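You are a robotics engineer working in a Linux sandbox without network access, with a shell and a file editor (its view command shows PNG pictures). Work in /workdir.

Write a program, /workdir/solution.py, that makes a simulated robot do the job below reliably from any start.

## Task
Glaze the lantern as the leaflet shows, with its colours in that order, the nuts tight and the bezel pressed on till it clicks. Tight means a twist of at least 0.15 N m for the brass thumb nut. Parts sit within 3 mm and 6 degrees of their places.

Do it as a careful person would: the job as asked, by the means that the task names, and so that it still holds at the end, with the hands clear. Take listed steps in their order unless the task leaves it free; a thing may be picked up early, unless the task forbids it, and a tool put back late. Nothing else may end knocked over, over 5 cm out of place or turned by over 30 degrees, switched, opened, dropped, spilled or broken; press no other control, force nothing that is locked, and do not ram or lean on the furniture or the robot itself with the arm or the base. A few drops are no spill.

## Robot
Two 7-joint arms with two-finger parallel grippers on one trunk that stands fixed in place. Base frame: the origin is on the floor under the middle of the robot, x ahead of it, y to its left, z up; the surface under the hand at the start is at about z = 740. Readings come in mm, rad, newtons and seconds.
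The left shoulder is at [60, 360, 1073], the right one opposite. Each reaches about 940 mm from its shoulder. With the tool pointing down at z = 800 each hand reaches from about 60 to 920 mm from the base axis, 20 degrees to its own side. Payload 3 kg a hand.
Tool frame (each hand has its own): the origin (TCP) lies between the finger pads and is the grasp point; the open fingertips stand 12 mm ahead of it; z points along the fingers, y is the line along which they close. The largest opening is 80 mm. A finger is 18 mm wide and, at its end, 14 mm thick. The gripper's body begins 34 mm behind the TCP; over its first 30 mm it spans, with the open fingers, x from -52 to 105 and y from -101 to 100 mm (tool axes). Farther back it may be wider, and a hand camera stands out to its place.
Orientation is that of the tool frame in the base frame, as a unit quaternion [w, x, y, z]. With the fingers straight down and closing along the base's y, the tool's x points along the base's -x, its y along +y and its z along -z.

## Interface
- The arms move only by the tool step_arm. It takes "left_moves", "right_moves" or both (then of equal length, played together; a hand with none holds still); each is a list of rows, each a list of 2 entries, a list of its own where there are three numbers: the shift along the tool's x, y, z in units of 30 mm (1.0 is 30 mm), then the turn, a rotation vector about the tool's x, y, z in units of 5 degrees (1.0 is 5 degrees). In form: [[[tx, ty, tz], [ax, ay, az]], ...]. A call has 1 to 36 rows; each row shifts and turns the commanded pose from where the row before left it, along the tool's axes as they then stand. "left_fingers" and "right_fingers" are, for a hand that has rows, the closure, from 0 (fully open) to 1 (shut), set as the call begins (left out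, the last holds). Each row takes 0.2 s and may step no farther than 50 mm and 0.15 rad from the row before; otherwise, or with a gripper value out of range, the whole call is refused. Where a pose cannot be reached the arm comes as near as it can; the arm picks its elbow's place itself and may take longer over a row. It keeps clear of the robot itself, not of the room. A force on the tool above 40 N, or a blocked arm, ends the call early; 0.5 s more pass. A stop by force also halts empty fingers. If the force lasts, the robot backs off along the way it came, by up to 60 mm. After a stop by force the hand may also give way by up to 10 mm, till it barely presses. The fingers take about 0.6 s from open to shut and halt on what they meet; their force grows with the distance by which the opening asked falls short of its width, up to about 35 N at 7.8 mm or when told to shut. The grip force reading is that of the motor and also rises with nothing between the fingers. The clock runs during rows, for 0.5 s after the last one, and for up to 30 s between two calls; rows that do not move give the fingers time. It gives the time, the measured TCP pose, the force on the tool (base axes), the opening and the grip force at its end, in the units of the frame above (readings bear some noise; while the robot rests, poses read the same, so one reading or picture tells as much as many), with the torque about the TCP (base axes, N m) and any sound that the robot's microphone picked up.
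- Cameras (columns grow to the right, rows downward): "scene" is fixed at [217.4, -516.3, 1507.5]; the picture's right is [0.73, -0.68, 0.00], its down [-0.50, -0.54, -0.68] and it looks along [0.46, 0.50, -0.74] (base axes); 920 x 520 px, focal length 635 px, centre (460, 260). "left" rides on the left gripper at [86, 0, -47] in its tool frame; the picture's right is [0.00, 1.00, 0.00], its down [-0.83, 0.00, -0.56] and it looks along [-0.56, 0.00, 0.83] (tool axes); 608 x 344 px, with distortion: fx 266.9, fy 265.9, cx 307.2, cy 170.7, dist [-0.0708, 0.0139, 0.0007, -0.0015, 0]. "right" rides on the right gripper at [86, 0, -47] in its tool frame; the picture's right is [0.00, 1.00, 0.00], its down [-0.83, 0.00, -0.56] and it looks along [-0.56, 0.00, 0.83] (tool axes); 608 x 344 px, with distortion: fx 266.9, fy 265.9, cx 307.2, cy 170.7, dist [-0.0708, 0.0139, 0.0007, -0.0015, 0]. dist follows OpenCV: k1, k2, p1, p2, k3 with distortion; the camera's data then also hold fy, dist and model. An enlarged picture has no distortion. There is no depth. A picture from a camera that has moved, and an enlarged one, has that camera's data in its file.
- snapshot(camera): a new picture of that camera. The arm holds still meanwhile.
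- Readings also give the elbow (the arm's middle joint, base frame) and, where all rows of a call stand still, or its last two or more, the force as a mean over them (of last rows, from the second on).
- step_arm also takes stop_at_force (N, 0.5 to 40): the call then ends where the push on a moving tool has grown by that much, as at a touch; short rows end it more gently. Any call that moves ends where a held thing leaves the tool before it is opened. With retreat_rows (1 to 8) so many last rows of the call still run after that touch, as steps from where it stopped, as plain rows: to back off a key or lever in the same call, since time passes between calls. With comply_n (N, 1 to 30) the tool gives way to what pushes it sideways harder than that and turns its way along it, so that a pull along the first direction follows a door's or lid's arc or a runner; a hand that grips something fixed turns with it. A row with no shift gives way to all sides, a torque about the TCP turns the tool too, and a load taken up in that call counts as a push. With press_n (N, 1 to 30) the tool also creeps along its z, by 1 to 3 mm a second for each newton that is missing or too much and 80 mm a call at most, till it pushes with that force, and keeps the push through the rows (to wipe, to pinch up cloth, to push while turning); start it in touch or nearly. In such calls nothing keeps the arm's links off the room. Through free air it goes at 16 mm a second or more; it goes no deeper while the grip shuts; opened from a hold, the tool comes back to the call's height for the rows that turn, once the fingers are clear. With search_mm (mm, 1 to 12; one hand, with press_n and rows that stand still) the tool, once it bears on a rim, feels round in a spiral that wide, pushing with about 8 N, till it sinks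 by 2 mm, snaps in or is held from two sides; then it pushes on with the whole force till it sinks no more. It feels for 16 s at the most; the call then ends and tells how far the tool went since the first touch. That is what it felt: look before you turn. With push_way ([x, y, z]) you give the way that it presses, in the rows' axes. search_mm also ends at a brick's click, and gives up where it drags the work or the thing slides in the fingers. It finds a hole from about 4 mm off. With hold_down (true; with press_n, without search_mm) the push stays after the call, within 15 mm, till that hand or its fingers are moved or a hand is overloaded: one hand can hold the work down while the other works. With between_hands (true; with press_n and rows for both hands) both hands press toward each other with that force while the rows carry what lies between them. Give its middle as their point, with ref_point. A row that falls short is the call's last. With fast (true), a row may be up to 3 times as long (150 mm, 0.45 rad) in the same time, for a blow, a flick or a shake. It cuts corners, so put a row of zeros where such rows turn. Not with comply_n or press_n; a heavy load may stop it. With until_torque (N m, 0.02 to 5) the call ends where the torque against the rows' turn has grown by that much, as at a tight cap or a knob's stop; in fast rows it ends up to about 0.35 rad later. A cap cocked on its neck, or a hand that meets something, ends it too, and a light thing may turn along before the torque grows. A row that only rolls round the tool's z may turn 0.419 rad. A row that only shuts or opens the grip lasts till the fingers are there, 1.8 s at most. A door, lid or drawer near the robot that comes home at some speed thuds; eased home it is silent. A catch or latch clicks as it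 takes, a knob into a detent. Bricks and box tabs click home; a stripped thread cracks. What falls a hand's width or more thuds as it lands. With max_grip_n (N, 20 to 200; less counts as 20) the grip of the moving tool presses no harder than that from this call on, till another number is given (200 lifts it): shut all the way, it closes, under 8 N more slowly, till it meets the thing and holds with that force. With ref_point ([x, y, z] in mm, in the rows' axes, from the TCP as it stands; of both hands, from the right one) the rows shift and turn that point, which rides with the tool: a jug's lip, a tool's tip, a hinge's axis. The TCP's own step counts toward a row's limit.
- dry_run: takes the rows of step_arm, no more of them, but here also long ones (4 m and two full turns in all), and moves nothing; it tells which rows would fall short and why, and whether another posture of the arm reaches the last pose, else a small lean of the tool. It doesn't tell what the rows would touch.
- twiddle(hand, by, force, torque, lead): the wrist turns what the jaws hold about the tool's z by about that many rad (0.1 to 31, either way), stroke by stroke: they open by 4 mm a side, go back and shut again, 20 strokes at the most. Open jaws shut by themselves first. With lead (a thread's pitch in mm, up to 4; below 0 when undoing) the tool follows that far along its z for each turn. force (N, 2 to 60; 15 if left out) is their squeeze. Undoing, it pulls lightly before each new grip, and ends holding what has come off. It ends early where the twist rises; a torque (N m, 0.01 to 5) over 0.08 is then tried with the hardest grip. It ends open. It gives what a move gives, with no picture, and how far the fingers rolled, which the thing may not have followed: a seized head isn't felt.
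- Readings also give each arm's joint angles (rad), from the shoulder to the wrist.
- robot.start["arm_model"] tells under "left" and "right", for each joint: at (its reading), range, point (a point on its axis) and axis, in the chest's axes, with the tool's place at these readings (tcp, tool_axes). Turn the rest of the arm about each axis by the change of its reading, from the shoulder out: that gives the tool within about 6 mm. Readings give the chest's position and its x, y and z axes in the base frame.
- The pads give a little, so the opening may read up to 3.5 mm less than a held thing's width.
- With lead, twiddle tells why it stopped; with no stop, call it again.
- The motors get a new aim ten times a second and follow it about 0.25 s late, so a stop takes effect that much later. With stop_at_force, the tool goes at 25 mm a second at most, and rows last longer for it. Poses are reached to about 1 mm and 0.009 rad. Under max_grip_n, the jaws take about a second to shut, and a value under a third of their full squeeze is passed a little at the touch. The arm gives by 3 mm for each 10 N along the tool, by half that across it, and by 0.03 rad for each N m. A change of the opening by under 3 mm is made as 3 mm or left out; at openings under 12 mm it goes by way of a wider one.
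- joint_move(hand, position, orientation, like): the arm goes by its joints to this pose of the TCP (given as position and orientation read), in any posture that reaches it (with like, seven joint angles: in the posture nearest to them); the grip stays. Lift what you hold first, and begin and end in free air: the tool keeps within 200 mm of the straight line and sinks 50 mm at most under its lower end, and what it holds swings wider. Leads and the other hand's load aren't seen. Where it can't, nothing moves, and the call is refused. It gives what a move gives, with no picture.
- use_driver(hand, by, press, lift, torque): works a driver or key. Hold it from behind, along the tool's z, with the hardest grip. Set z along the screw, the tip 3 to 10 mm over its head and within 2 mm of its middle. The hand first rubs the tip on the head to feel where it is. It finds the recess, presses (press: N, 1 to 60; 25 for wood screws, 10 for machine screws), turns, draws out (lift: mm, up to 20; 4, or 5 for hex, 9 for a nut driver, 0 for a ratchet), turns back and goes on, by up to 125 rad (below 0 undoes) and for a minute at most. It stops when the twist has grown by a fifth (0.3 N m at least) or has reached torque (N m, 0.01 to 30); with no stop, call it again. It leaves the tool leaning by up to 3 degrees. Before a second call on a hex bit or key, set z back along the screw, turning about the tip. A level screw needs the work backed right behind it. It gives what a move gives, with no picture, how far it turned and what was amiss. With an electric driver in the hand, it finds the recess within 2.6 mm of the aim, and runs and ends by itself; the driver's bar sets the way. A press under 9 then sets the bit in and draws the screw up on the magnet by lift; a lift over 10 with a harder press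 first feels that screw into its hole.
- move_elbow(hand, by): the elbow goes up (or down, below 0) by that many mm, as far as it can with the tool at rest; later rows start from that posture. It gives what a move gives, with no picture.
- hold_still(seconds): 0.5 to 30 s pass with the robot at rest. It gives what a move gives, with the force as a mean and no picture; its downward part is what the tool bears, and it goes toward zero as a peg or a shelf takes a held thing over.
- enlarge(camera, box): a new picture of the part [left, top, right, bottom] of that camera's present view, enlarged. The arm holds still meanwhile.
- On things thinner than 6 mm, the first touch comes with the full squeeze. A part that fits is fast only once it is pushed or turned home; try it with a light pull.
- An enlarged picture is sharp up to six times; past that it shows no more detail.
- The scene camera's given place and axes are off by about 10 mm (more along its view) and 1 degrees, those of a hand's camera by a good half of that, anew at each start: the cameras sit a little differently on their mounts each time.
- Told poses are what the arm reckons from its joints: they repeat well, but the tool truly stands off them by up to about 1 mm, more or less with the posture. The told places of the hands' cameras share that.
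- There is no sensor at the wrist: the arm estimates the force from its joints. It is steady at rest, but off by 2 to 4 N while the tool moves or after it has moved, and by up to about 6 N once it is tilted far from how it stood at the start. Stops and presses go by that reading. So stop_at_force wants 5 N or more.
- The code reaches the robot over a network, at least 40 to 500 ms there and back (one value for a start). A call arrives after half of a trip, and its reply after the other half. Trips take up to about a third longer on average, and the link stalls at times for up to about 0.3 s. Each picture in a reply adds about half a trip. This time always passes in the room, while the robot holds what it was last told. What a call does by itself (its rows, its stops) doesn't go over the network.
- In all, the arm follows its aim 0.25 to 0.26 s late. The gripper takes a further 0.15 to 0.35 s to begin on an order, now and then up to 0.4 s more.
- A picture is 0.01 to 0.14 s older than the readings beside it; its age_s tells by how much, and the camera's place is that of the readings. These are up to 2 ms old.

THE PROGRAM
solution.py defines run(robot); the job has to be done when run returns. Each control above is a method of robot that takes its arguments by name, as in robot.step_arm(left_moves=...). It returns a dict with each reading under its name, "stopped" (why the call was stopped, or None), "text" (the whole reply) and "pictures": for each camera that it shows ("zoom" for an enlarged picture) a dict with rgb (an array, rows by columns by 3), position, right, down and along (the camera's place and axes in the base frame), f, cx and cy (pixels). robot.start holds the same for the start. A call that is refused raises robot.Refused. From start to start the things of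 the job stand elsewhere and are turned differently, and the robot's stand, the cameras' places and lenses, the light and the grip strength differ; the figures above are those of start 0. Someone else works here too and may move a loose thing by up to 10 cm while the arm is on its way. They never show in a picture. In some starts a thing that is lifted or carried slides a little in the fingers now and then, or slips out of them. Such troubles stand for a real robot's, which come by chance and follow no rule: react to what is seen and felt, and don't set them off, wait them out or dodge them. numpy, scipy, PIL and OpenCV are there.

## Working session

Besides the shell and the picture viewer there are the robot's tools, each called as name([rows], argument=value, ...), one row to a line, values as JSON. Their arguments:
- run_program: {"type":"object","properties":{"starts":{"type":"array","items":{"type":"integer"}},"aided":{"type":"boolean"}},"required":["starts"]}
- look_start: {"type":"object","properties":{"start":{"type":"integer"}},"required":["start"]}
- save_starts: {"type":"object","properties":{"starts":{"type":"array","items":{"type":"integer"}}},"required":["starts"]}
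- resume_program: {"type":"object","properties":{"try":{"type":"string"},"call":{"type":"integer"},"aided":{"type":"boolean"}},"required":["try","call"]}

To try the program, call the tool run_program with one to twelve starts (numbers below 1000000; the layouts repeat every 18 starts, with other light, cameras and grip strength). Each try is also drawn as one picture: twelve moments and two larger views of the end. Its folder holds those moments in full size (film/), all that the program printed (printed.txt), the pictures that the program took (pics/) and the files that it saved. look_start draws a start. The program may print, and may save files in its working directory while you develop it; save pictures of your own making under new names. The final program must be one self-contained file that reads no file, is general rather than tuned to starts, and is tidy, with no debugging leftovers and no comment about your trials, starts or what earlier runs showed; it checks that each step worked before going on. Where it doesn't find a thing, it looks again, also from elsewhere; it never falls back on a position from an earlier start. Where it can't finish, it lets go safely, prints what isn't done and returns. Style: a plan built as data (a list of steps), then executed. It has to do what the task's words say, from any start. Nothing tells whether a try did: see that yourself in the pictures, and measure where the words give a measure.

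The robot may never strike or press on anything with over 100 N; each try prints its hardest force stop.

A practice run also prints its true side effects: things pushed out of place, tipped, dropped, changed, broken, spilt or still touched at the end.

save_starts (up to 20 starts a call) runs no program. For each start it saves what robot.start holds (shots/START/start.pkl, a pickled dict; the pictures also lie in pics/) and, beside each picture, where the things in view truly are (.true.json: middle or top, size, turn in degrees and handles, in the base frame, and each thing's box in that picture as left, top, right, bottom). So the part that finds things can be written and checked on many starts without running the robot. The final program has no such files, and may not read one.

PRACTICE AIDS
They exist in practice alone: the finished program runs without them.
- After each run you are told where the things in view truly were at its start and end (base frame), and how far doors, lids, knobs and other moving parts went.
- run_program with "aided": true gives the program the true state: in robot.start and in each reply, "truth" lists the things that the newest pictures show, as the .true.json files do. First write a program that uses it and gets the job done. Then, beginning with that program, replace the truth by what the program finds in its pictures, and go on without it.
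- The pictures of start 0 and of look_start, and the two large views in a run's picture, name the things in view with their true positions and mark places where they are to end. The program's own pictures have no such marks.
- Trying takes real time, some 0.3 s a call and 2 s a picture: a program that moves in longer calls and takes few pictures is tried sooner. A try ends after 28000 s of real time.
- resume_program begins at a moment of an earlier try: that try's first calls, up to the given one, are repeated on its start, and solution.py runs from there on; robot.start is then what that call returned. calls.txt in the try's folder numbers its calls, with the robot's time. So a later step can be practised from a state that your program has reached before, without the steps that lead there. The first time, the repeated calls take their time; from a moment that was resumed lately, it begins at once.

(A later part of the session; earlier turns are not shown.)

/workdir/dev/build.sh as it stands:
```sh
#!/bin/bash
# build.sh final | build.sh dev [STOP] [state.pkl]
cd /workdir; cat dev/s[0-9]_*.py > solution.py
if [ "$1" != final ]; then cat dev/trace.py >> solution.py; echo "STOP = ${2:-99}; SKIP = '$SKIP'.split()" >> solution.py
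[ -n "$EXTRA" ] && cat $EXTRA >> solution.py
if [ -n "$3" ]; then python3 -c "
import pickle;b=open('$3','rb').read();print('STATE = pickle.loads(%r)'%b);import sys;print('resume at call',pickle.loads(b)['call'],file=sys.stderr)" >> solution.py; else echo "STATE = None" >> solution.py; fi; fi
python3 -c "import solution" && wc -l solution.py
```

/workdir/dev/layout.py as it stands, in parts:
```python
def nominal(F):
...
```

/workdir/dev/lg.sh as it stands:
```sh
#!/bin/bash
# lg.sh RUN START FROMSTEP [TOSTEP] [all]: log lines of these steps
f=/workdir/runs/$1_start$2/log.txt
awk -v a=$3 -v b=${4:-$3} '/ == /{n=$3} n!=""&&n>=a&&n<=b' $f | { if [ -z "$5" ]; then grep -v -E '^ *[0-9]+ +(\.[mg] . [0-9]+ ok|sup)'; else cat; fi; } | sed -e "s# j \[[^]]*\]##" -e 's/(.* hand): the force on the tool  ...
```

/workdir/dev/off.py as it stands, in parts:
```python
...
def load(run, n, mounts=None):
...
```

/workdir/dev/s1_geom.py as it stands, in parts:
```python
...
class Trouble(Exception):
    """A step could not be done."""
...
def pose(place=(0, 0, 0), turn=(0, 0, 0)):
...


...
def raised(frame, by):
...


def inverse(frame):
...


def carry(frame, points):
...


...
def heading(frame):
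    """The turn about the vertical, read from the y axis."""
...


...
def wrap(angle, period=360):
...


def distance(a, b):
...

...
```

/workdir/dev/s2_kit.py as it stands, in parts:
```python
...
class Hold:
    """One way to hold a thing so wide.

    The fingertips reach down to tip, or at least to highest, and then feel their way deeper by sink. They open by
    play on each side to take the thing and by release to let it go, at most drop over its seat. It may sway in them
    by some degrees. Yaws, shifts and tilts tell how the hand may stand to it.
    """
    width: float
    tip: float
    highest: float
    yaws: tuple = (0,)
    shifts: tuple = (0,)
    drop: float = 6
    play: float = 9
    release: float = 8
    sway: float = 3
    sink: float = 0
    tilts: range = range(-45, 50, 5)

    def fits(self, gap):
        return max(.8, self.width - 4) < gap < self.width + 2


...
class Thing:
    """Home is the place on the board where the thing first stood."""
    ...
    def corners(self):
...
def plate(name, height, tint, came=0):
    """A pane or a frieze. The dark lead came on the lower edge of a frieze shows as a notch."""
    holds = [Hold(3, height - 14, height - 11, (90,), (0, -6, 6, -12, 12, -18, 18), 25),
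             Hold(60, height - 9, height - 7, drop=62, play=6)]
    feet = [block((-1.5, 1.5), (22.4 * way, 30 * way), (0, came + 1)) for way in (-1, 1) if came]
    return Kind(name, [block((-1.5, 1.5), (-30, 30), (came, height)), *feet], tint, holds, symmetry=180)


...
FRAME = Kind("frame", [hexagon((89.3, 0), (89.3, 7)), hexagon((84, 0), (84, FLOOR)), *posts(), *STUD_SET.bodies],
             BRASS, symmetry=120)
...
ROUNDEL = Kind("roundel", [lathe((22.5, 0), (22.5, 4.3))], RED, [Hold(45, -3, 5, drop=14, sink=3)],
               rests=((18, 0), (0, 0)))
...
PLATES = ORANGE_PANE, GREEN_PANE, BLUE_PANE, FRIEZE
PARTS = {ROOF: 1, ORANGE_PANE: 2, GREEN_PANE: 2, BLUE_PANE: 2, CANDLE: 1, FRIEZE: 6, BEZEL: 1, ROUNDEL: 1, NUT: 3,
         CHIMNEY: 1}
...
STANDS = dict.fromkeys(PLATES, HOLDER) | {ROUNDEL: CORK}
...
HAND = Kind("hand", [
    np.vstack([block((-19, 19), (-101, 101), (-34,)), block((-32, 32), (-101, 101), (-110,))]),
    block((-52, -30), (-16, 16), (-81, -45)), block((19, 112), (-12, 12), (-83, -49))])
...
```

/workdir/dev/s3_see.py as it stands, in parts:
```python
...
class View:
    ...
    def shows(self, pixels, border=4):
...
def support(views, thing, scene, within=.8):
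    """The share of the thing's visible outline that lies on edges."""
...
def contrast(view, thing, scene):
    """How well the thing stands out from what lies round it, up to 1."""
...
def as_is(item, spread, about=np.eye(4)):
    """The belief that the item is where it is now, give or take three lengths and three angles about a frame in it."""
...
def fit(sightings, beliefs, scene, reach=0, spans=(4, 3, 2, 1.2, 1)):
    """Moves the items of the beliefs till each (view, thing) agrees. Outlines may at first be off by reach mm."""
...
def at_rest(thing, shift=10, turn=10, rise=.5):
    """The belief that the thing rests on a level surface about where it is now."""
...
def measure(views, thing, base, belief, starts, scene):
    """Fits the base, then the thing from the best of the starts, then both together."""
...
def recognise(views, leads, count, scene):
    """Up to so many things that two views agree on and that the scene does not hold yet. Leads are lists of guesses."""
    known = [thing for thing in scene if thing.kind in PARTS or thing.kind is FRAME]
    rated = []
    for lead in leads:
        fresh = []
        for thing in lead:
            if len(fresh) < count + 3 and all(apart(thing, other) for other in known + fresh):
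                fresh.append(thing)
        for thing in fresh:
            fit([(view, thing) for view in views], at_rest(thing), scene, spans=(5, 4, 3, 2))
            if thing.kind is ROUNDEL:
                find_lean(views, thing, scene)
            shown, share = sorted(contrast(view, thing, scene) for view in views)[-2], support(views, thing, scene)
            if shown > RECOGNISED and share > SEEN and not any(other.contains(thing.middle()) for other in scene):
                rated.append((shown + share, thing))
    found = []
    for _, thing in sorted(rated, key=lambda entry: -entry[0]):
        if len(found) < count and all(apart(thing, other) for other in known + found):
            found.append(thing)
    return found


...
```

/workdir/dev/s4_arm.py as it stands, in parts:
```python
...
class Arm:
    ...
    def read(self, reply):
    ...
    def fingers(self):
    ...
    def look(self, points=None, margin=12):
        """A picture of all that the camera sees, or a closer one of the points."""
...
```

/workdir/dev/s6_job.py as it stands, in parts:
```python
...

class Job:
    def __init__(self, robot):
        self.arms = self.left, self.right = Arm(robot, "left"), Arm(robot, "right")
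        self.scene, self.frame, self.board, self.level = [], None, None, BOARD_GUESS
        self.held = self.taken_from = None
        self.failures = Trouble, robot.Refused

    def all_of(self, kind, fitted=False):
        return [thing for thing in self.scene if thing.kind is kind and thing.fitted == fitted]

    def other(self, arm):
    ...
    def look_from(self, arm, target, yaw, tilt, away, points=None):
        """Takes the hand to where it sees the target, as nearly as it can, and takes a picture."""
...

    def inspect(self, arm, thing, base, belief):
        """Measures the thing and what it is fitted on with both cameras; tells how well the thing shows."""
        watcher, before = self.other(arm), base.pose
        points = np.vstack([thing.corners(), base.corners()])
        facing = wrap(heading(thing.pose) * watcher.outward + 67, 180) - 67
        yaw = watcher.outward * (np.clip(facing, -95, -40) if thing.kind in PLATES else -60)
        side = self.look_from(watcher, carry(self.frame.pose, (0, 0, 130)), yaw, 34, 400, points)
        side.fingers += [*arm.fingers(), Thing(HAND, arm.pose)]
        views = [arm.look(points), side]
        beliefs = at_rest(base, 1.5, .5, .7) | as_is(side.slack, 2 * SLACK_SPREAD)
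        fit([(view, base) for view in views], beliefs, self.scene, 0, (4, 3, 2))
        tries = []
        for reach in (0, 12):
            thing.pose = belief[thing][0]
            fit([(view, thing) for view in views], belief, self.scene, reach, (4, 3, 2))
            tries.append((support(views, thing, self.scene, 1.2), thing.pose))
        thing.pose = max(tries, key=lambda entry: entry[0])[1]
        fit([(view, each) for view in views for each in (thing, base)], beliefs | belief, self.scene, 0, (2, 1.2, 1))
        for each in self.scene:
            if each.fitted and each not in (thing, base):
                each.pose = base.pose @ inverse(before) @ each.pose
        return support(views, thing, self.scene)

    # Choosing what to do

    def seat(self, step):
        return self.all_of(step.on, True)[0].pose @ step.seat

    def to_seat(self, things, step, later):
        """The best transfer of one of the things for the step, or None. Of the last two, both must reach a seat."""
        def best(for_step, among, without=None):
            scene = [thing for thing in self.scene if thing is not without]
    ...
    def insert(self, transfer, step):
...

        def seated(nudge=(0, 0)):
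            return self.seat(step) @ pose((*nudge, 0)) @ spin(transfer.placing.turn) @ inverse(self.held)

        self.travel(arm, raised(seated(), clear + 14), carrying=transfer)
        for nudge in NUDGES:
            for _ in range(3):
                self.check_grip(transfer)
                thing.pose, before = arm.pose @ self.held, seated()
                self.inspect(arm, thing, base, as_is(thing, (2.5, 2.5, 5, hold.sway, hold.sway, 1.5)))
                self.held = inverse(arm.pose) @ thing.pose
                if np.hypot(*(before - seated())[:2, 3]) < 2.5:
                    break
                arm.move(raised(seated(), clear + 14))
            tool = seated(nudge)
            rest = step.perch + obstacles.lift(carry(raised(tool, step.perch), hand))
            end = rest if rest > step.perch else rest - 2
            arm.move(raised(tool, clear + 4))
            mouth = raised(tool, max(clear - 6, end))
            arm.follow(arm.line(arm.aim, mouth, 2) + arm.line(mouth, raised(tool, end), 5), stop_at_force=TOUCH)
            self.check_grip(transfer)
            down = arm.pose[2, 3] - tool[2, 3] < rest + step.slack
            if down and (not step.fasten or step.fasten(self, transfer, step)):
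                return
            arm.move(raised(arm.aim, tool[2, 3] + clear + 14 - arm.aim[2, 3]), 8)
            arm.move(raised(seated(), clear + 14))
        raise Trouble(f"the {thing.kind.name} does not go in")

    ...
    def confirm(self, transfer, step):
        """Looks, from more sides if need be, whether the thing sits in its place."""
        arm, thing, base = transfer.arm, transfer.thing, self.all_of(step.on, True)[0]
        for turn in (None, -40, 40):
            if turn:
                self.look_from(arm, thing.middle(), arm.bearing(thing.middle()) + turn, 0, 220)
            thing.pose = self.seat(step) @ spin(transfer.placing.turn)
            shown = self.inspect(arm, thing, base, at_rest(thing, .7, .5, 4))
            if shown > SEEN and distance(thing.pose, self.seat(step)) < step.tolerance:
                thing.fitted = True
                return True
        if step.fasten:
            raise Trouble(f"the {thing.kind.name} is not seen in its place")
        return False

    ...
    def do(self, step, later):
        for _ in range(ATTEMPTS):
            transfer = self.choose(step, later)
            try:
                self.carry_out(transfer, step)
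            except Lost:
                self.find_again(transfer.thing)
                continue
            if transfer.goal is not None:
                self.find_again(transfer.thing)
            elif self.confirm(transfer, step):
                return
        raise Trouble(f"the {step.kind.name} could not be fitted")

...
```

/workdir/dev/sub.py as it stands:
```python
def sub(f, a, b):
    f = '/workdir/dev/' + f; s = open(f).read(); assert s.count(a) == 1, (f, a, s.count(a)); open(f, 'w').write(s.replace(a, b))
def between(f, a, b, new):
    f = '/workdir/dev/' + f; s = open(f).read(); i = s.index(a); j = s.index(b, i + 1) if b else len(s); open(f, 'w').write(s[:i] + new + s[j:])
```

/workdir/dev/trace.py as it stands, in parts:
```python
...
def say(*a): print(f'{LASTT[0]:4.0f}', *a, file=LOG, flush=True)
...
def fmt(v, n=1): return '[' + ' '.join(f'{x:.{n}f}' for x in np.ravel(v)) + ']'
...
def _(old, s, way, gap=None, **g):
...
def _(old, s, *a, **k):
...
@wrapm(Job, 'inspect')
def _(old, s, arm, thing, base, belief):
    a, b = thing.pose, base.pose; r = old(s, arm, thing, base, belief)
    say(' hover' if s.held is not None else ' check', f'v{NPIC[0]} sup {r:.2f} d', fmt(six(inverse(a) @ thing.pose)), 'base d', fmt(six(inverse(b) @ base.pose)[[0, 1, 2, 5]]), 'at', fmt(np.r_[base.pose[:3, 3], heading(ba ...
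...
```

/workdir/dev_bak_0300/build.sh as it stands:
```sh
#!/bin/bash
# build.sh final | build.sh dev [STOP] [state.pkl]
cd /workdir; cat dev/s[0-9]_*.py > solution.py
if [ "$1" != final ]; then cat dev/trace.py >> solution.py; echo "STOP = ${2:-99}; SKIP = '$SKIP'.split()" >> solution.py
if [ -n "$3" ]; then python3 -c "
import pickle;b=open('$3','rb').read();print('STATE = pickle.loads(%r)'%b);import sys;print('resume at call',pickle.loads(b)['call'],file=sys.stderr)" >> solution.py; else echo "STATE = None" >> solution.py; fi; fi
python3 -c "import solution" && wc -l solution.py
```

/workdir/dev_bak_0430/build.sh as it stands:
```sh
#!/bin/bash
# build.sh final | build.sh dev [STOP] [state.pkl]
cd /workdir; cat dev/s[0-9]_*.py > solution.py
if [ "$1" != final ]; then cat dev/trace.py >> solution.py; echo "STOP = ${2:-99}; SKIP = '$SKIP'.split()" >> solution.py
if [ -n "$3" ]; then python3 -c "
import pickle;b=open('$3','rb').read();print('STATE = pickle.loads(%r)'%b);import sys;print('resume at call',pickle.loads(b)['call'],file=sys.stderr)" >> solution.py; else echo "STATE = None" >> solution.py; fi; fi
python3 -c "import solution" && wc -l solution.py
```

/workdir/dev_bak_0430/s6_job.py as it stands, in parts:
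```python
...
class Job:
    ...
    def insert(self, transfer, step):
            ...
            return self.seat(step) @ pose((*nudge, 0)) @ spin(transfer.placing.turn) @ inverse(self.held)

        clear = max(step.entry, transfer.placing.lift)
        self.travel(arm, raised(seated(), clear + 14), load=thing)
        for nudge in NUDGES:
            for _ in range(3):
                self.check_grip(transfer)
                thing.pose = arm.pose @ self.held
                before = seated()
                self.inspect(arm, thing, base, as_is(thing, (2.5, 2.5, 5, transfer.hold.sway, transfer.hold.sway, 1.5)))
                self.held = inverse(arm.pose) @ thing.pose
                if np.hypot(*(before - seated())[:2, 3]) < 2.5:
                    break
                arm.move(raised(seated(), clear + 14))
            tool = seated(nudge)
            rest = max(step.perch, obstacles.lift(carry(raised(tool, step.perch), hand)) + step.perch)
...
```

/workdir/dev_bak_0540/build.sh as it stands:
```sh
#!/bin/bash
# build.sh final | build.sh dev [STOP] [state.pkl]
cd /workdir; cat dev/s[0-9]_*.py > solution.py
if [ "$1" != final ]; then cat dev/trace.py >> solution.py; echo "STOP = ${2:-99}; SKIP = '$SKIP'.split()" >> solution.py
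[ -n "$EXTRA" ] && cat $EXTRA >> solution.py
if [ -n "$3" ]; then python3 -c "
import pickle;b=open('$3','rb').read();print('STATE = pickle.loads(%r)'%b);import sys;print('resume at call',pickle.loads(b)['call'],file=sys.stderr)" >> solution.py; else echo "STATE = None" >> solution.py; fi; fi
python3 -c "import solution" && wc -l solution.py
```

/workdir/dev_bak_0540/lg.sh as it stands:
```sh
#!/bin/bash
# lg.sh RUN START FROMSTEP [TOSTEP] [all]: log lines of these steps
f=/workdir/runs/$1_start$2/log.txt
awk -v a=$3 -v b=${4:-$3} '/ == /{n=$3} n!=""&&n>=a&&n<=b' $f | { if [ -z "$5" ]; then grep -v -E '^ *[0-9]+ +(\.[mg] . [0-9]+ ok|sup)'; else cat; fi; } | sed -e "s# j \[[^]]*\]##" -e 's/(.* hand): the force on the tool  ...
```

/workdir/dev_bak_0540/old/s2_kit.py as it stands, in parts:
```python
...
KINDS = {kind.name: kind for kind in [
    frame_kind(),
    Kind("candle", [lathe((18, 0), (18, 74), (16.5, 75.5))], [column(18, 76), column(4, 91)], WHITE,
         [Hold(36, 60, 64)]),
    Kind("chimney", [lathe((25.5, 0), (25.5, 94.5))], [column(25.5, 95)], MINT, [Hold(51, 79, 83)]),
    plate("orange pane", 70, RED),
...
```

```bash
cd /workdir; python3 - <<'E'
exec(open('dev/sub.py').read())
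between('s6_job.py','    def inspect(self','    # Choosing what to do','''    def inspect(self, arm, thing, base, belief, starts):
        """Measures the thing and what it is fitted on with both cameras; tells how well the thing shows."""
        watcher, before = self.other(arm), base.pose
        points = np.vstack([thing.corners(), base.corners()])
        facing = wrap(heading(thing.pose) * watcher.outward + 67, 180) - 67
        yaw = watcher.outward * (np.clip(facing, -95, -40) if thing.kind in PLATES else -60)
        side = self.look_from(watcher, carry(self.frame.pose, (0, 0, 130)), yaw, 34, 400, points)
        side.fingers += [*arm.fingers(), Thing(HAND, arm.pose)]
        views = [arm.look(points), side]
        measure(views, thing, base, belief, starts, self.scene)
        for each in self.scene:
            if each.fitted and each not in (thing, base):
                each.pose = base.pose @ inverse(before) @ each.pose
        return support(views, thing, self.scene)

    def inspect_held(self, transfer, base):
        """Measures how the thing sits in the fingers; it may have slid down and swung about the line between them."""
        arm, thing, hold = transfer.arm, transfer.thing, transfer.hold
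        thing.pose, tool = arm.pose @ self.held, inverse(self.held)
        grip = pose(carry(tool, (0, 0, 5)), (0, 0, heading(tool)))
        starts = [thing.pose @ grip @ pose((0, 0, -abs(swing)), (0, swing, 0)) @ inverse(grip) for swing in hold.swings]
        self.inspect(arm, thing, base, as_is(thing, (2.5, 1, 6, hold.sway / 3, hold.sway, 1.5), grip), starts)
        self.held = inverse(arm.pose) @ thing.pose

''')
sub('s6_job.py','''                thing.pose, before = arm.pose @ self.held, seated()
                self.inspect(arm, thing, base, as_is(thing, (2.5, 2.5, 5, hold.sway, hold.sway, 1.5)))
                self.held = inverse(arm.pose) @ thing.pose
''','''                before = seated()
                self.inspect_held(transfer, base)
''')
sub('s6_job.py','at_rest(thing, .7, .5, 4))','at_rest(thing, .7, .5, 4), [thing.pose])')
sub('s6_job.py','''raise Trouble(f"the {thing.kind.name} does not go in")''','''raise Stuck(f"the {thing.kind.name} does not go in")''')
sub('s6_job.py','''class Job:
''','''class Stuck(Trouble):
    """A thing keeps catching over its seat."""


class Job:
''')
sub('s6_job.py','''            except Lost:
                self.find_again''','''            except (Lost, Stuck):
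                self.find_again''')
sub('s2_kit.py','''    by some degrees. Yaws, shifts and tilts tell how the hand may stand to it.''','''    by some degrees, or swing as it slides. Yaws, shifts and tilts tell how the hand may stand to it.''')
sub('s2_kit.py','''    sway: float = 3
''','''    sway: float = 3
    swings: tuple = (0,)
''')
sub('s2_kit.py','''    holds = [Hold(3, height - 14, height - 11, (90,), (0, -6, 6, -12, 12, -18, 18), 25),
             Hold(60, height - 9, height - 7, drop=62, play=6)]''','''    holds = [Hold(3, height - 19, height - 11, (90,), (0, -6, 6, -12, 12, -18, 18), 25, sway=5, swings=(0, 9, -9)),
             Hold(60, height - 9, height - 7, drop=62, play=6, sway=5, swings=(0, 9, -9))]''')
sub('s2_kit.py','sway=.4','sway=.6')
sub('s3_see.py','fit([(view, thing) for view in views], at_rest(thing), scene, spans=(5, 4, 3, 2))','fit([(view, thing) for view in views], at_rest(thing, rise=.05), scene, spans=(5, 4, 3, 2))')
sub('trace.py','''def _(old, s, arm, thing, base, belief):
    a, b = thing.pose, base.pose; r = old(s, arm, thing, base, belief)''','''def _(old, s, arm, thing, base, *rest):
    a, b = thing.pose, base.pose; r = old(s, arm, thing, base, *rest)''')
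E
export OMP_NUM_THREADS=1 OPENBLAS_NUM_THREADS=1
OFF='[(0,0),(0,-50),(0,-100),(0,-150),(0,50),(16,31)]'; ST='steps(180,(0,60,300,120,240,180))[:14]'
mkdir -p /tmp/old/dev; cp dev_bak_0540/*.py /tmp/old/dev/; ln -sfn /workdir/shots /tmp/old/shots
(timeout 570 python3 dev/p1.py "$OFF" "$ST" 12 > /tmp/o1 2>&1 & cd /tmp/old; timeout 570 python3 dev/p1.py "$OFF" "$ST" 12 > /tmp/o2 2>&1; wait); echo NEW; cat /tmp/o1; echo OLD; cat /tmp/o2
```

```text
NEW
===== (0, 0)
candle    -0 l c 12 w36 tilt  30 from [-20. 300.] yaw  -60-> -60 str 563 679 drop 2.2 stroke 0 g [-2.  0. 73.]
orange    -0 r c 48 w 3 tilt  25 from [-100.  305.] yaw   90->  90 str 694 704 drop 17.1 stroke 0 g [-0. -1. 64.]
green p   60 r c 16 w 3 tilt  10 from [-165.  305.] yaw   90-> -30 str 679 699 drop 2.7 stroke 0 g [ 0.  6. 63.]
frieze    -0 r c 12 w 3 tilt  30 from [-100. -305.] yaw   90->  90 str 550 699 drop 0.0 stroke 0 g [-0. -2. 24.]
time 4
===== (0, -50)
candle    -0 r c 12 w36 tilt  30 from [-20. 300.] yaw   60->  60 str 691 589 drop 2.2 stroke 0 g [-2.  0. 73.]
orange    -0 r c 19 w 3 tilt  10 from [-100.  305.] yaw   90->  90 str 694 704 drop 2.7 stroke 0 g [ 0.  6. 63.]
time 4
===== (0, -100)
chimney   -0 r c 17 w51 tilt  40 from [ 72. 280.] yaw   30->  60 str 704 566 drop 0.0 stroke 0 g [-4.  0. 88.]
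time 3
===== (0, -150)
time 3
===== (0, 50)
orange    -0 l c123 w60 tilt  40 from [-100.  305.] yaw   -0->  -0 str 437 690 drop 55.4 stroke 0 g [-4.  0. 74.]
green p   60 l c 19 w 3 tilt  10 from [-165.  305.] yaw  -90-> -30 str 465 707 drop 2.7 stroke 0 g [ 0.  6. 63.]
frieze    -0 r c 18 w 3 tilt  30 from [-165. -305.] yaw   90->  90 str 477 711 drop 0.0 stroke 0 g [-0. -2. 24.]
time 3
===== (16, 31)
candle    -0 l c 12 w36 tilt  30 from [-20. 300.] yaw  -60-> -60 str 576 678 drop 2.2 stroke 0 g [-2.  0. 73.]
orange    -0 r c127 w60 tilt  45 from [-100.  305.] yaw   -0->  -0 str 694 645 drop 55.9 stroke 0 g [-5.  0. 73.]
green p   60 l c 36 w 3 tilt  20 from [-165.  305.] yaw  -90-> -30 str 479 694 drop 14.7 stroke 0 g [-0. -1. 64.]
frieze    -0 r c 55 w60 tilt  20 from [-165. -305.] yaw   -0->  -0 str 423 689 drop 24.0 stroke 0 g [-1.  0. 34.]
time 5
OLD
===== (0, 0)
candle    -0 l c 12 w36 tilt  30 from [-20. 300.] yaw  -60-> -60 str 563 679 drop 2.2 stroke 0 g [-2.  0. 73.]
orange    -0 r c 38 w 3 tilt  25 from [-100.  305.] yaw   90->  90 str 693 704 drop 12.1 stroke 0 g [-0. -1. 69.]
frieze    -0 r c 12 w 3 tilt  35 from [-100. -305.] yaw   90->  90 str 555 697 drop 0.0 stroke 0 g [-0. -3. 29.]
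time 5
===== (0, -50)
candle    -0 r c 12 w36 tilt  30 from [-20. 300.] yaw   60->  60 str 691 589 drop 2.2 stroke 0 g [-2.  0. 73.]
orange    -0 r c 14 w 3 tilt  10 from [-100.  305.] yaw   90->  90 str 694 704 drop 0.0 stroke 0 g [ 0.  6. 68.]
time 4
===== (0, -100)
chimney   -0 r c 17 w51 tilt  40 from [ 72. 280.] yaw   30->  60 str 704 566 drop 0.0 stroke 0 g [-4.  0. 88.]
time 4
===== (0, -150)
time 3
===== (0, 50)
orange    -0 l c123 w60 tilt  40 from [-100.  305.] yaw   -0->  -0 str 437 690 drop 55.4 stroke 0 g [-4.  0. 74.]
frieze    -0 r c 17 w 3 tilt  35 from [-165. -305.] yaw   90->  90 str 481 707 drop 0.0 stroke 0 g [-0. -3. 29.]
time 3
===== (16, 31)
candle    -0 l c 12 w36 tilt  30 from [-20. 300.] yaw  -60-> -60 str 576 678 drop 2.2 stroke 0 g [-2.  0. 73.]
orange    -0 r c127 w60 tilt  45 from [-100.  305.] yaw   -0->  -0 str 694 645 drop 55.9 stroke 0 g [-5.  0. 73.]
green p   60 l c 26 w 3 tilt  20 from [-165.  305.] yaw  -90-> -30 str 478 694 drop 9.7 stroke 0 g [-0. -1. 69.]
frieze    -0 r c 55 w60 tilt  20 from [-165. -305.] yaw   -0->  -0 str 423 689 drop 24.0 stroke 0 g [-1.  0. 34.]
time 3
```

```bash
cd /workdir; grep -h -E '== .*(pane|frieze)' runs/024_start*/log.txt runs/020_start*/log.txt | awk '{for(i=1;i<=NF;i++) if($i=="drop" && $(i+1)>8) print}' | sed 's/ stroke.*//' | cut -c6- | sort | uniq -c | sort -k3,3n | head -50; grep -l 'w60' runs/024_start*/log.txt runs/020_start*/log.txt
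```

```text
      1 == 5 orange pane -0 right cost 34 w3 tilt 20 drop 9.7
      1 == 5 orange pane -0 right cost 38 w3 tilt 25 drop 12.1
      1 == 5 orange pane -0 right cost 47 w3 tilt 30 drop 14.7
      2 == 5 orange pane -0 right cost 115 w60 tilt 20 drop 54.0
      2 == 5 orange pane -0 right cost 48 w3 tilt 30 drop 14.7
      3 == 5 orange pane -0 right cost 33 w3 tilt 20 drop 9.7
      3 == 5 orange pane -0 right cost 56 w3 tilt 35 drop 17.9
      2 == 6 green pane 60 left cost 26 w3 tilt 20 drop 9.7
      2 == 8 frieze -0 right cost 55 w60 tilt 20 drop 24.0
runs/020_start121/log.txt
runs/020_start139/log.txt
```

```bash
cd /workdir; python3 - <<'E'
exec(open('dev/sub.py').read())
sub('s2_kit.py','(0, -6, 6, -12, 12, -18, 18), 25, sway','(0, -6, 6, -12, 12, -18, 18), 30, sway')
sub('s2_kit.py','Hold(60, height - 9, height - 7','Hold(60, height - 12, height - 7')
E
cat > dev/e18.py <<'E'
exec(open('dev/hov.py').read()); exec(open('dev/layout.py').read())
res = {}
for run in sorted(glob.glob('runs/024_start*')):
    s = int(run.split('start')[1]); st = pickle.load(open(run + '/state00.pkl', 'rb'))
    if s % 18 == 13: continue
    views = [load(run, n) for n in range(12, st['npic'] + 1)]; sc = [Thing(KINDS[n], *r) for n, *r in st['scene']]; nom = nominal(FS(s))
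    for t in sc[2:]:
        if t.kind not in PARTS or t.kind is ROUNDEL: continue
        tr = min((x for x in nom if x.kind is t.kind), key=lambda x: distance(x.pose, t.pose)); others = [o for o in sc if o is not t and o.kind in PARTS or o.kind is FRAME]
        a = [*(t.pose - tr.pose)[:3, 3], sorted(contrast(v, t, others) for v in views)[-2], support(views, t, others)]
        t.pose = raised(t.pose, st['level'] - t.pose[2, 3]); fit([(v, t) for v in views], at_rest(t, rise=.05), others, spans=(5, 4, 3, 2))
        res.setdefault(t.kind.name, []).append([a, [*(t.pose - tr.pose)[:3, 3], sorted(contrast(v, t, others) for v in views)[-2], support(views, t, others)]])
for k, A in res.items():
    A = np.array(A)
    for i in (0, 1): print(k, i, len(A), 'mean', fmt(A[:, i].mean(0), 2), 'sd', fmt(A[:, i, :3].std(0), 2), 'min', fmt(A[:, i, 3:].min(0), 2))
E
OMP_NUM_THREADS=1 python3 dev/e18.py
```

```text
roof 0 11 mean [0.07 -0.25 0.52 0.97 0.60] sd [0.73 0.90 0.51] min [0.95 0.55]
roof 1 11 mean [0.39 -0.34 0.08 0.97 0.57] sd [0.82 0.90 0.29] min [0.94 0.53]
orange pane 0 22 mean [0.79 0.03 0.16 0.96 0.54] sd [0.97 1.14 0.39] min [0.92 0.40]
orange pane 1 22 mean [0.82 0.05 0.07 0.96 0.52] sd [0.98 1.10 0.29] min [0.92 0.42]
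green pane 0 22 mean [0.58 0.13 -0.01 0.93 0.48] sd [0.99 1.09 0.33] min [0.85 0.32]
green pane 1 22 mean [0.58 0.16 0.06 0.93 0.48] sd [1.01 1.09 0.29] min [0.86 0.32]
blue pane 0 22 mean [0.44 0.23 0.11 0.96 0.52] sd [1.00 1.22 0.33] min [0.93 0.35]
blue pane 1 22 mean [0.45 0.27 0.06 0.96 0.50] sd [1.01 1.14 0.29] min [0.92 0.36]
candle 0 11 mean [0.87 -0.12 1.33 0.90 0.62] sd [0.92 0.94 0.39] min [0.66 0.49]
candle 1 11 mean [1.31 -0.22 0.09 0.89 0.57] sd [0.82 0.88 0.29] min [0.66 0.46]
frieze 0 66 mean [0.53 0.42 -3.44 0.96 0.50] sd [1.00 1.18 0.40] min [0.91 0.30]
frieze 1 66 mean [-0.22 0.23 0.07 0.98 0.58] sd [0.78 0.61 0.29] min [0.96 0.35]
bezel 0 11 mean [0.71 -0.58 0.68 0.96 0.46] sd [1.22 0.85 0.68] min [0.94 0.38]
bezel 1 11 mean [1.16 -0.94 0.07 0.96 0.42] sd [1.15 0.81 0.29] min [0.94 0.27]
nut 0 33 mean [0.97 -0.17 0.61 0.97 0.39] sd [1.14 1.02 0.59] min [0.90 0.21]
nut 1 33 mean [0.95 -0.21 0.07 0.97 0.39] sd [1.21 1.24 0.29] min [0.88 0.29]
chimney 0 11 mean [0.72 -0.55 1.56 0.94 0.39] sd [1.07 0.94 0.59] min [0.91 0.32]
chimney 1 11 mean [2.03 -0.93 0.09 0.92 0.33] sd [0.88 0.90 0.29] min [0.87 0.24]
```

```bash
cd /workdir; python3 - <<'E'
exec(open('dev/sub.py').read())
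sub('s3_see.py','''            fit([(view, thing) for view in views], at_rest(thing, rise=.05), scene, spans=(5, 4, 3, 2))''','''            belief = at_rest(thing, rise=.05 if thing.kind in STANDS else .5)
            fit([(view, thing) for view in views], belief, scene, spans=(5, 4, 3, 2))''')
E
dev/lg.sh 024 201 16; awk 'length>120' dev/s[0-9]_*.py; cat dev/x1.py | head -40
```

```text
 747 == 16 nut -0 left cost 25 w22 tilt 15 drop 0.0 stroke 100 from [-150 55] call 426 wall 1891
 760 .F l 5 ok [620.7 -92.7 776.9] y-75 e [-0.4 -0.2 0.4] 0.3 F [-1 1 2] Tz 0.21 Tt 0.19 gap 33.9 
 762 pick d [0.3 1.8 0.6 -0.0 0.0 -0.0] 
 770 hover v108 sup 0.67 d [-1.9 -0.4 -3.1 -0.0 -0.1 0.0] base d [1.4 0.6 -0.1 0.1] at [772.4 -149.6 759.3 -0.7] 
 771 hover v110 sup 0.64 d [0.3 -0.3 -0.0 -0.0 -0.1 0.0] base d [-0.2 0.0 0.0 0.0] at [772.2 -149.5 759.3 -0.7] 
 775 .F l 5 ok [712.0 -113.3 905.3] y19 e [-0.4 -0.3 5.1] 0.4 F [-3 1 6] Tz 0.14 Tt 0.16 gap 20.4 
 777 hover v112 sup 0.59 d [-0.5 0.1 0.5 -0.0 -0.0 -0.0] base d [0.3 -0.2 -0.0 0.0] at [772.5 -149.7 759.2 -0.6] 
 780 .F l 5 NO [713.1 -113.2 905.3] y19 e [-0.1 -0.1 5.6] 0.2 F [-2 1 1] Tz 0.06 Tt 0.11 gap 20.4 row 5 
 782 hover v114 sup 0.67 d [0.2 -0.1 0.0 0.0 -0.1 0.0] base d [-0.3 0.2 -0.1 0.1] at [772.2 -149.6 759.1 -0.6] 
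 786 .F l 5 ok [713.0 -111.9 905.3] y18 e [0.3 -0.2 5.8] 0.6 F [-2 1 7] Tz 0.10 Tt 0.14 gap 20.4 
 788 hover v116 sup 0.60 d [0.3 0.5 -0.2 -0.0 -0.1 0.0] base d [-0.2 0.0 0.1 -0.0] at [772.1 -149.5 759.2 -0.6] 
 792 .F l 5 NO [712.5 -114.7 905.3] y19 e [0.1 0.1 5.5] 0.2 F [-1 0 -0] Tz 0.22 Tt 0.27 gap 20.4 row 5 
 793 hover v118 sup 0.68 d [-0.2 -0.3 0.1 0.0 -0.1 -0.0] base d [0.2 0.0 0.1 0.1] at [772.3 -149.5 759.3 -0.6] 
 797 .F l 5 NO [713.3 -113.5 905.4] y19 e [-0.5 -0.3 5.5] 0.2 F [-1 1 1] Tz 0.11 Tt 0.18 gap 20.4 row 5 
 799 hover v120 sup 0.62 d [-0.0 0.2 0.2 -0.0 -0.0 0.0] base d [0.0 0.0 -0.0 0.0] at [772.3 -149.5 759.3 -0.5] 
 802 .F l 5 NO [710.8 -113.7 903.9] y19 e [-0.9 -0.4 4.2] 0.2 F [-0 1 -1] Tz 0.08 Tt 0.11 gap 20.4 row 5 
 815 .T l 13 ok [710.7 -112.7 896.6] y-81 e [-0.1 0.2 -0.7] 0.3 F [-1 3 0] Tz 0.10 Tt -0.01 gap 21.0 
 823 .T l 13 ok [710.4 -112.9 897.3] y-81 e [-0.3 -0.1 -0.0] 0.3 F [0 1 1] Tz 0.16 Tt 0.14 gap 21.3 
 831 .T l 13 ok [710.6 -111.7 896.7] y-81 e [0.2 1.5 -0.6] 0.6 F [-5 5 1] Tz 0.16 Tt 0.13 gap 21.3 
 840 .T l 13 ok [710.6 -112.7 896.0] y-81 e [-0.2 0.3 -1.3] 0.3 F [-2 2 -3] Tz 0.18 Tt 0.10 gap 20.4 
 848 .T l 13 ok [710.6 -113.1 896.6] y-81 e [-0.0 -0.1 -0.7] 0.9 F [0 4 0] Tz 0.07 Tt 0.02 gap 20.4 
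 855 .T l 13 ok [710.5 -111.8 897.1] y-81 e [-0.1 1.2 -0.2] 0.8 F [-5 5 2] Tz 0.27 Tt 0.21 gap 21.0 
 863 .T l 13 ok [710.7 -112.7 896.8] y-81 e [0.0 0.4 -0.5] 0.5 F [-2 0 -0] Tz 0.10 Tt 0.06 gap 21.3 
 872 .T l 13 ok [710.4 -113.5 897.1] y-81 e [-0.4 -0.4 -0.2] 0.4 F [-1 -0 1] Tz 0.04 Tt 0.01 gap 21.0 
 882 .T l 13 ok [710.4 -111.9 896.6] y-81 e [0.1 1.1 -0.7] 0.4 F [-1 3 -0] Tz 0.03 Tt -0.04 gap 20.4 
 889 .T l 13 ok [710.5 -112.5 897.3] y-81 e [-0.1 0.4 -0.0] 0.6 F [1 4 0] Tz 0.23 Tt 0.17 gap 20.7 
 897 .T l 13 ok [710.6 -112.6 896.8] y-81 e [-0.0 0.6 -0.5] 0.5 F [-5 4 0] Tz 0.21 Tt 0.15 gap 21.0 
 904 .T l 13 ok [710.5 -112.8 896.6] y-81 e [-0.1 -0.0 -0.7] 0.6 F [0 1 1] Tz 0.04 Tt 0.05 gap 21.3 
 912 .T l 13 ok [710.4 -112.2 896.2] y-81 e [-0.1 0.9 -1.1] 0.4 F [1 3 -1] Tz 0.03 Tt -0.01 gap 21.0 
 920 .T l 13 ok [710.5 -112.0 896.2] y-81 e [-0.1 1.3 -1.1] 0.7 F [-4 6 -0] Tz -0.02 Tt -0.04 gap 20.4 
 928 .T l 13 ok [710.6 -112.9 897.0] y-81 e [-0.1 0.1 -0.3] 0.8 F [-1 4 -0] Tz 0.20 Tt 0.14 gap 20.7 
 935 .T l 13 ok [710.5 -112.7 896.8] y-81 e [-0.2 0.6 -0.5] 0.4 F [-6 6 1] Tz 0.19 Tt 0.13 gap 21.0 
 943 .T l 13 ok [710.6 -113.0 897.1] y-81 e [-0.0 0.4 -0.2] 0.6 F [0 4 -1] Tz 0.13 Tt 0.11 gap 21.0 
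 951 .T l 13 ok [710.5 -112.5 896.9] y-81 e [-0.1 0.6 -0.4] 0.6 F [-1 5 1] Tz 0.20 Tt 0.11 gap 20.7 
 958 .T l 13 ok [710.4 -112.1 896.8] y-81 e [-0.2 1.1 -0.5] 0.2 F [-1 3 -0] Tz 0.07 Tt 0.01 gap 20.4 
 966 .T l 13 ok [710.7 -113.1 897.2] y-81 e [0.1 0.2 -0.1] 0.6 F [-1 4 0] Tz 0.08 Tt 0.02 gap 20.4 
 974 .T l 13 NO [710.0 -113.5 897.1] y-49 e [-0.7 -0.2 -0.2] 31.9 F [-0 1 -1] Tz 0.13 Tt 0.12 gap 21.0 row 10 (left hand): the torque grew by the amount asked; the comman
 980 .T l 13 NO [710.0 -114.0 897.8] y-0 e [-0.7 -0.7 0.5] 80.2 F [-1 2 -1] Tz -0.10 Tt -0.02 gap 20.4 row 4 (left hand): the torque grew by the amount asked; the command
 985 .T l 13 NO [710.0 -114.3 896.9] y-0 e [-0.7 -1.0 -0.4] 80.2 F [-1 1 -1] Tz -0.21 Tt -0.12 gap 20.4 row 4 (left hand): the torque grew by the amount asked; the comman
 990 .T l 13 NO [709.9 -114.0 897.5] y1 e [-0.8 -0.7 0.2] 81.4 F [-0 1 0] Tz -0.09 Tt -0.09 gap 20.4 row 3 (left hand): the torque grew by the amount asked; the commanded
 993 check v122 sup 0.43 d [-0.6 -0.1 0.6 -0.0 -0.0 0.0] base d [-0.5 -0.3 -0.0 -0.1] at [771.8 -149.8 759.3 -0.6] 
# exercise: drop things on purpose, then let the program recover
def EXTRA(robot):
    global RNG; RNG = np.random.default_rng(int(robot.start['pictures']['left']['rgb'].sum()) % 100000)
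    PLAN[:] = [s for i, s in enumerate(PLAN) if s.kind is not NUT or PLAN[i - 1].kind is not NUT]
DROPS = {NUT: 3, ROUNDEL: 1, BEZEL: 1, CANDLE: 1}; FLIPS = [1]
_insert = Job.insert
def insert(s, b, step):
    k = b.thing.kind; arm = b.arm
    if DROPS.get(k):
        DROPS[k] -= 1
        if k is NUT:
            b.thing.home = carry(s.board.pose, (-10, -240, 0)); s.park(s.other(arm))
            for o in s.all_of(NUT):
                if o is not b.thing: o.fitted = True
            yaw = arm.bearing(b.thing.home) + 180 - 70 * arm.outward
            goal = NUT.resting(b.thing.home + (0, 0, RNG.uniform(12, 40)), yaw, 0); c = pose(carry(goal, NUT.middle()))
            tool = attitude(yaw, tl(b.grasp) - 55, c[:3, 3] + (0, 0, 6))
            s.travel(arm, tool, carrying=b); b.thing.pose = goal; arm.open_to(40)
        elif k is CANDLE:
            arm.move(raised(arm.aim, 10)); c = pose(carry(arm.pose @ s.held, (0, 0, 0)))
            arm.move(shifted(c @ pose(turn=(-32, 0, 0)) @ inverse(c) @ arm.aim, (0, -20, -15))); arm.open_to(75)
        else:
            arm.move(shifted(arm.aim, polar(RNG.uniform(0, 25) * (k is ROUNDEL), RNG.uniform(0, 360), RNG.uniform(5, 50)))); arm.open_to(75)
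        say(' DROP', k.name); raise Lost('dropped')
    if k is NUT: s.set_down(b, s.taken_from); return
    _insert(s, b, step)
Job.insert = insert
_confirm = Job.confirm
def confirm(s, b, step):
    if b.thing.kind is NUT: return True
    return _confirm(s, b, step)
Job.confirm = confirm
_fa = Job.find_again
def find_again(s, thing):
    _fa(s, thing)
    for t in s.all_of(NUT):
        if t.tilt() == 90 and FLIPS[0] and DROPS[NUT] < 2: FLIPS[0] = 0; t.pose = t.flipped(); say(' FLIPPED')
Job.find_again = find_again
ATTEMPTS = 14
```

```bash
cd /workdir; cat > dev/x3.py <<'E'
# exercise: miss the seat on purpose once for two steps, so that the thing is put back and taken anew
def EXTRA(robot):
    global MISS; rng = np.random.default_rng(int(robot.start['pictures']['left']['rgb'].sum()) % 100000)
    MISS = [FULL[rng.integers(2, 14)], FULL[rng.integers(14, 18)]]
_insert = Job.insert; _NUDGES = NUDGES
def insert(s, b, step):
    global NUDGES
    NUDGES = _NUDGES
    if any(step is m for m in MISS): MISS[:] = [m for m in MISS if m is not step]; NUDGES = ((0, 5),); say(' MISS ON PURPOSE')
    _insert(s, b, step)
Job.insert = insert
E
EXTRA=dev/x3.py dev/build.sh dev; cp -r dev dev_bak_0700
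```

```text
1597 solution.py
```

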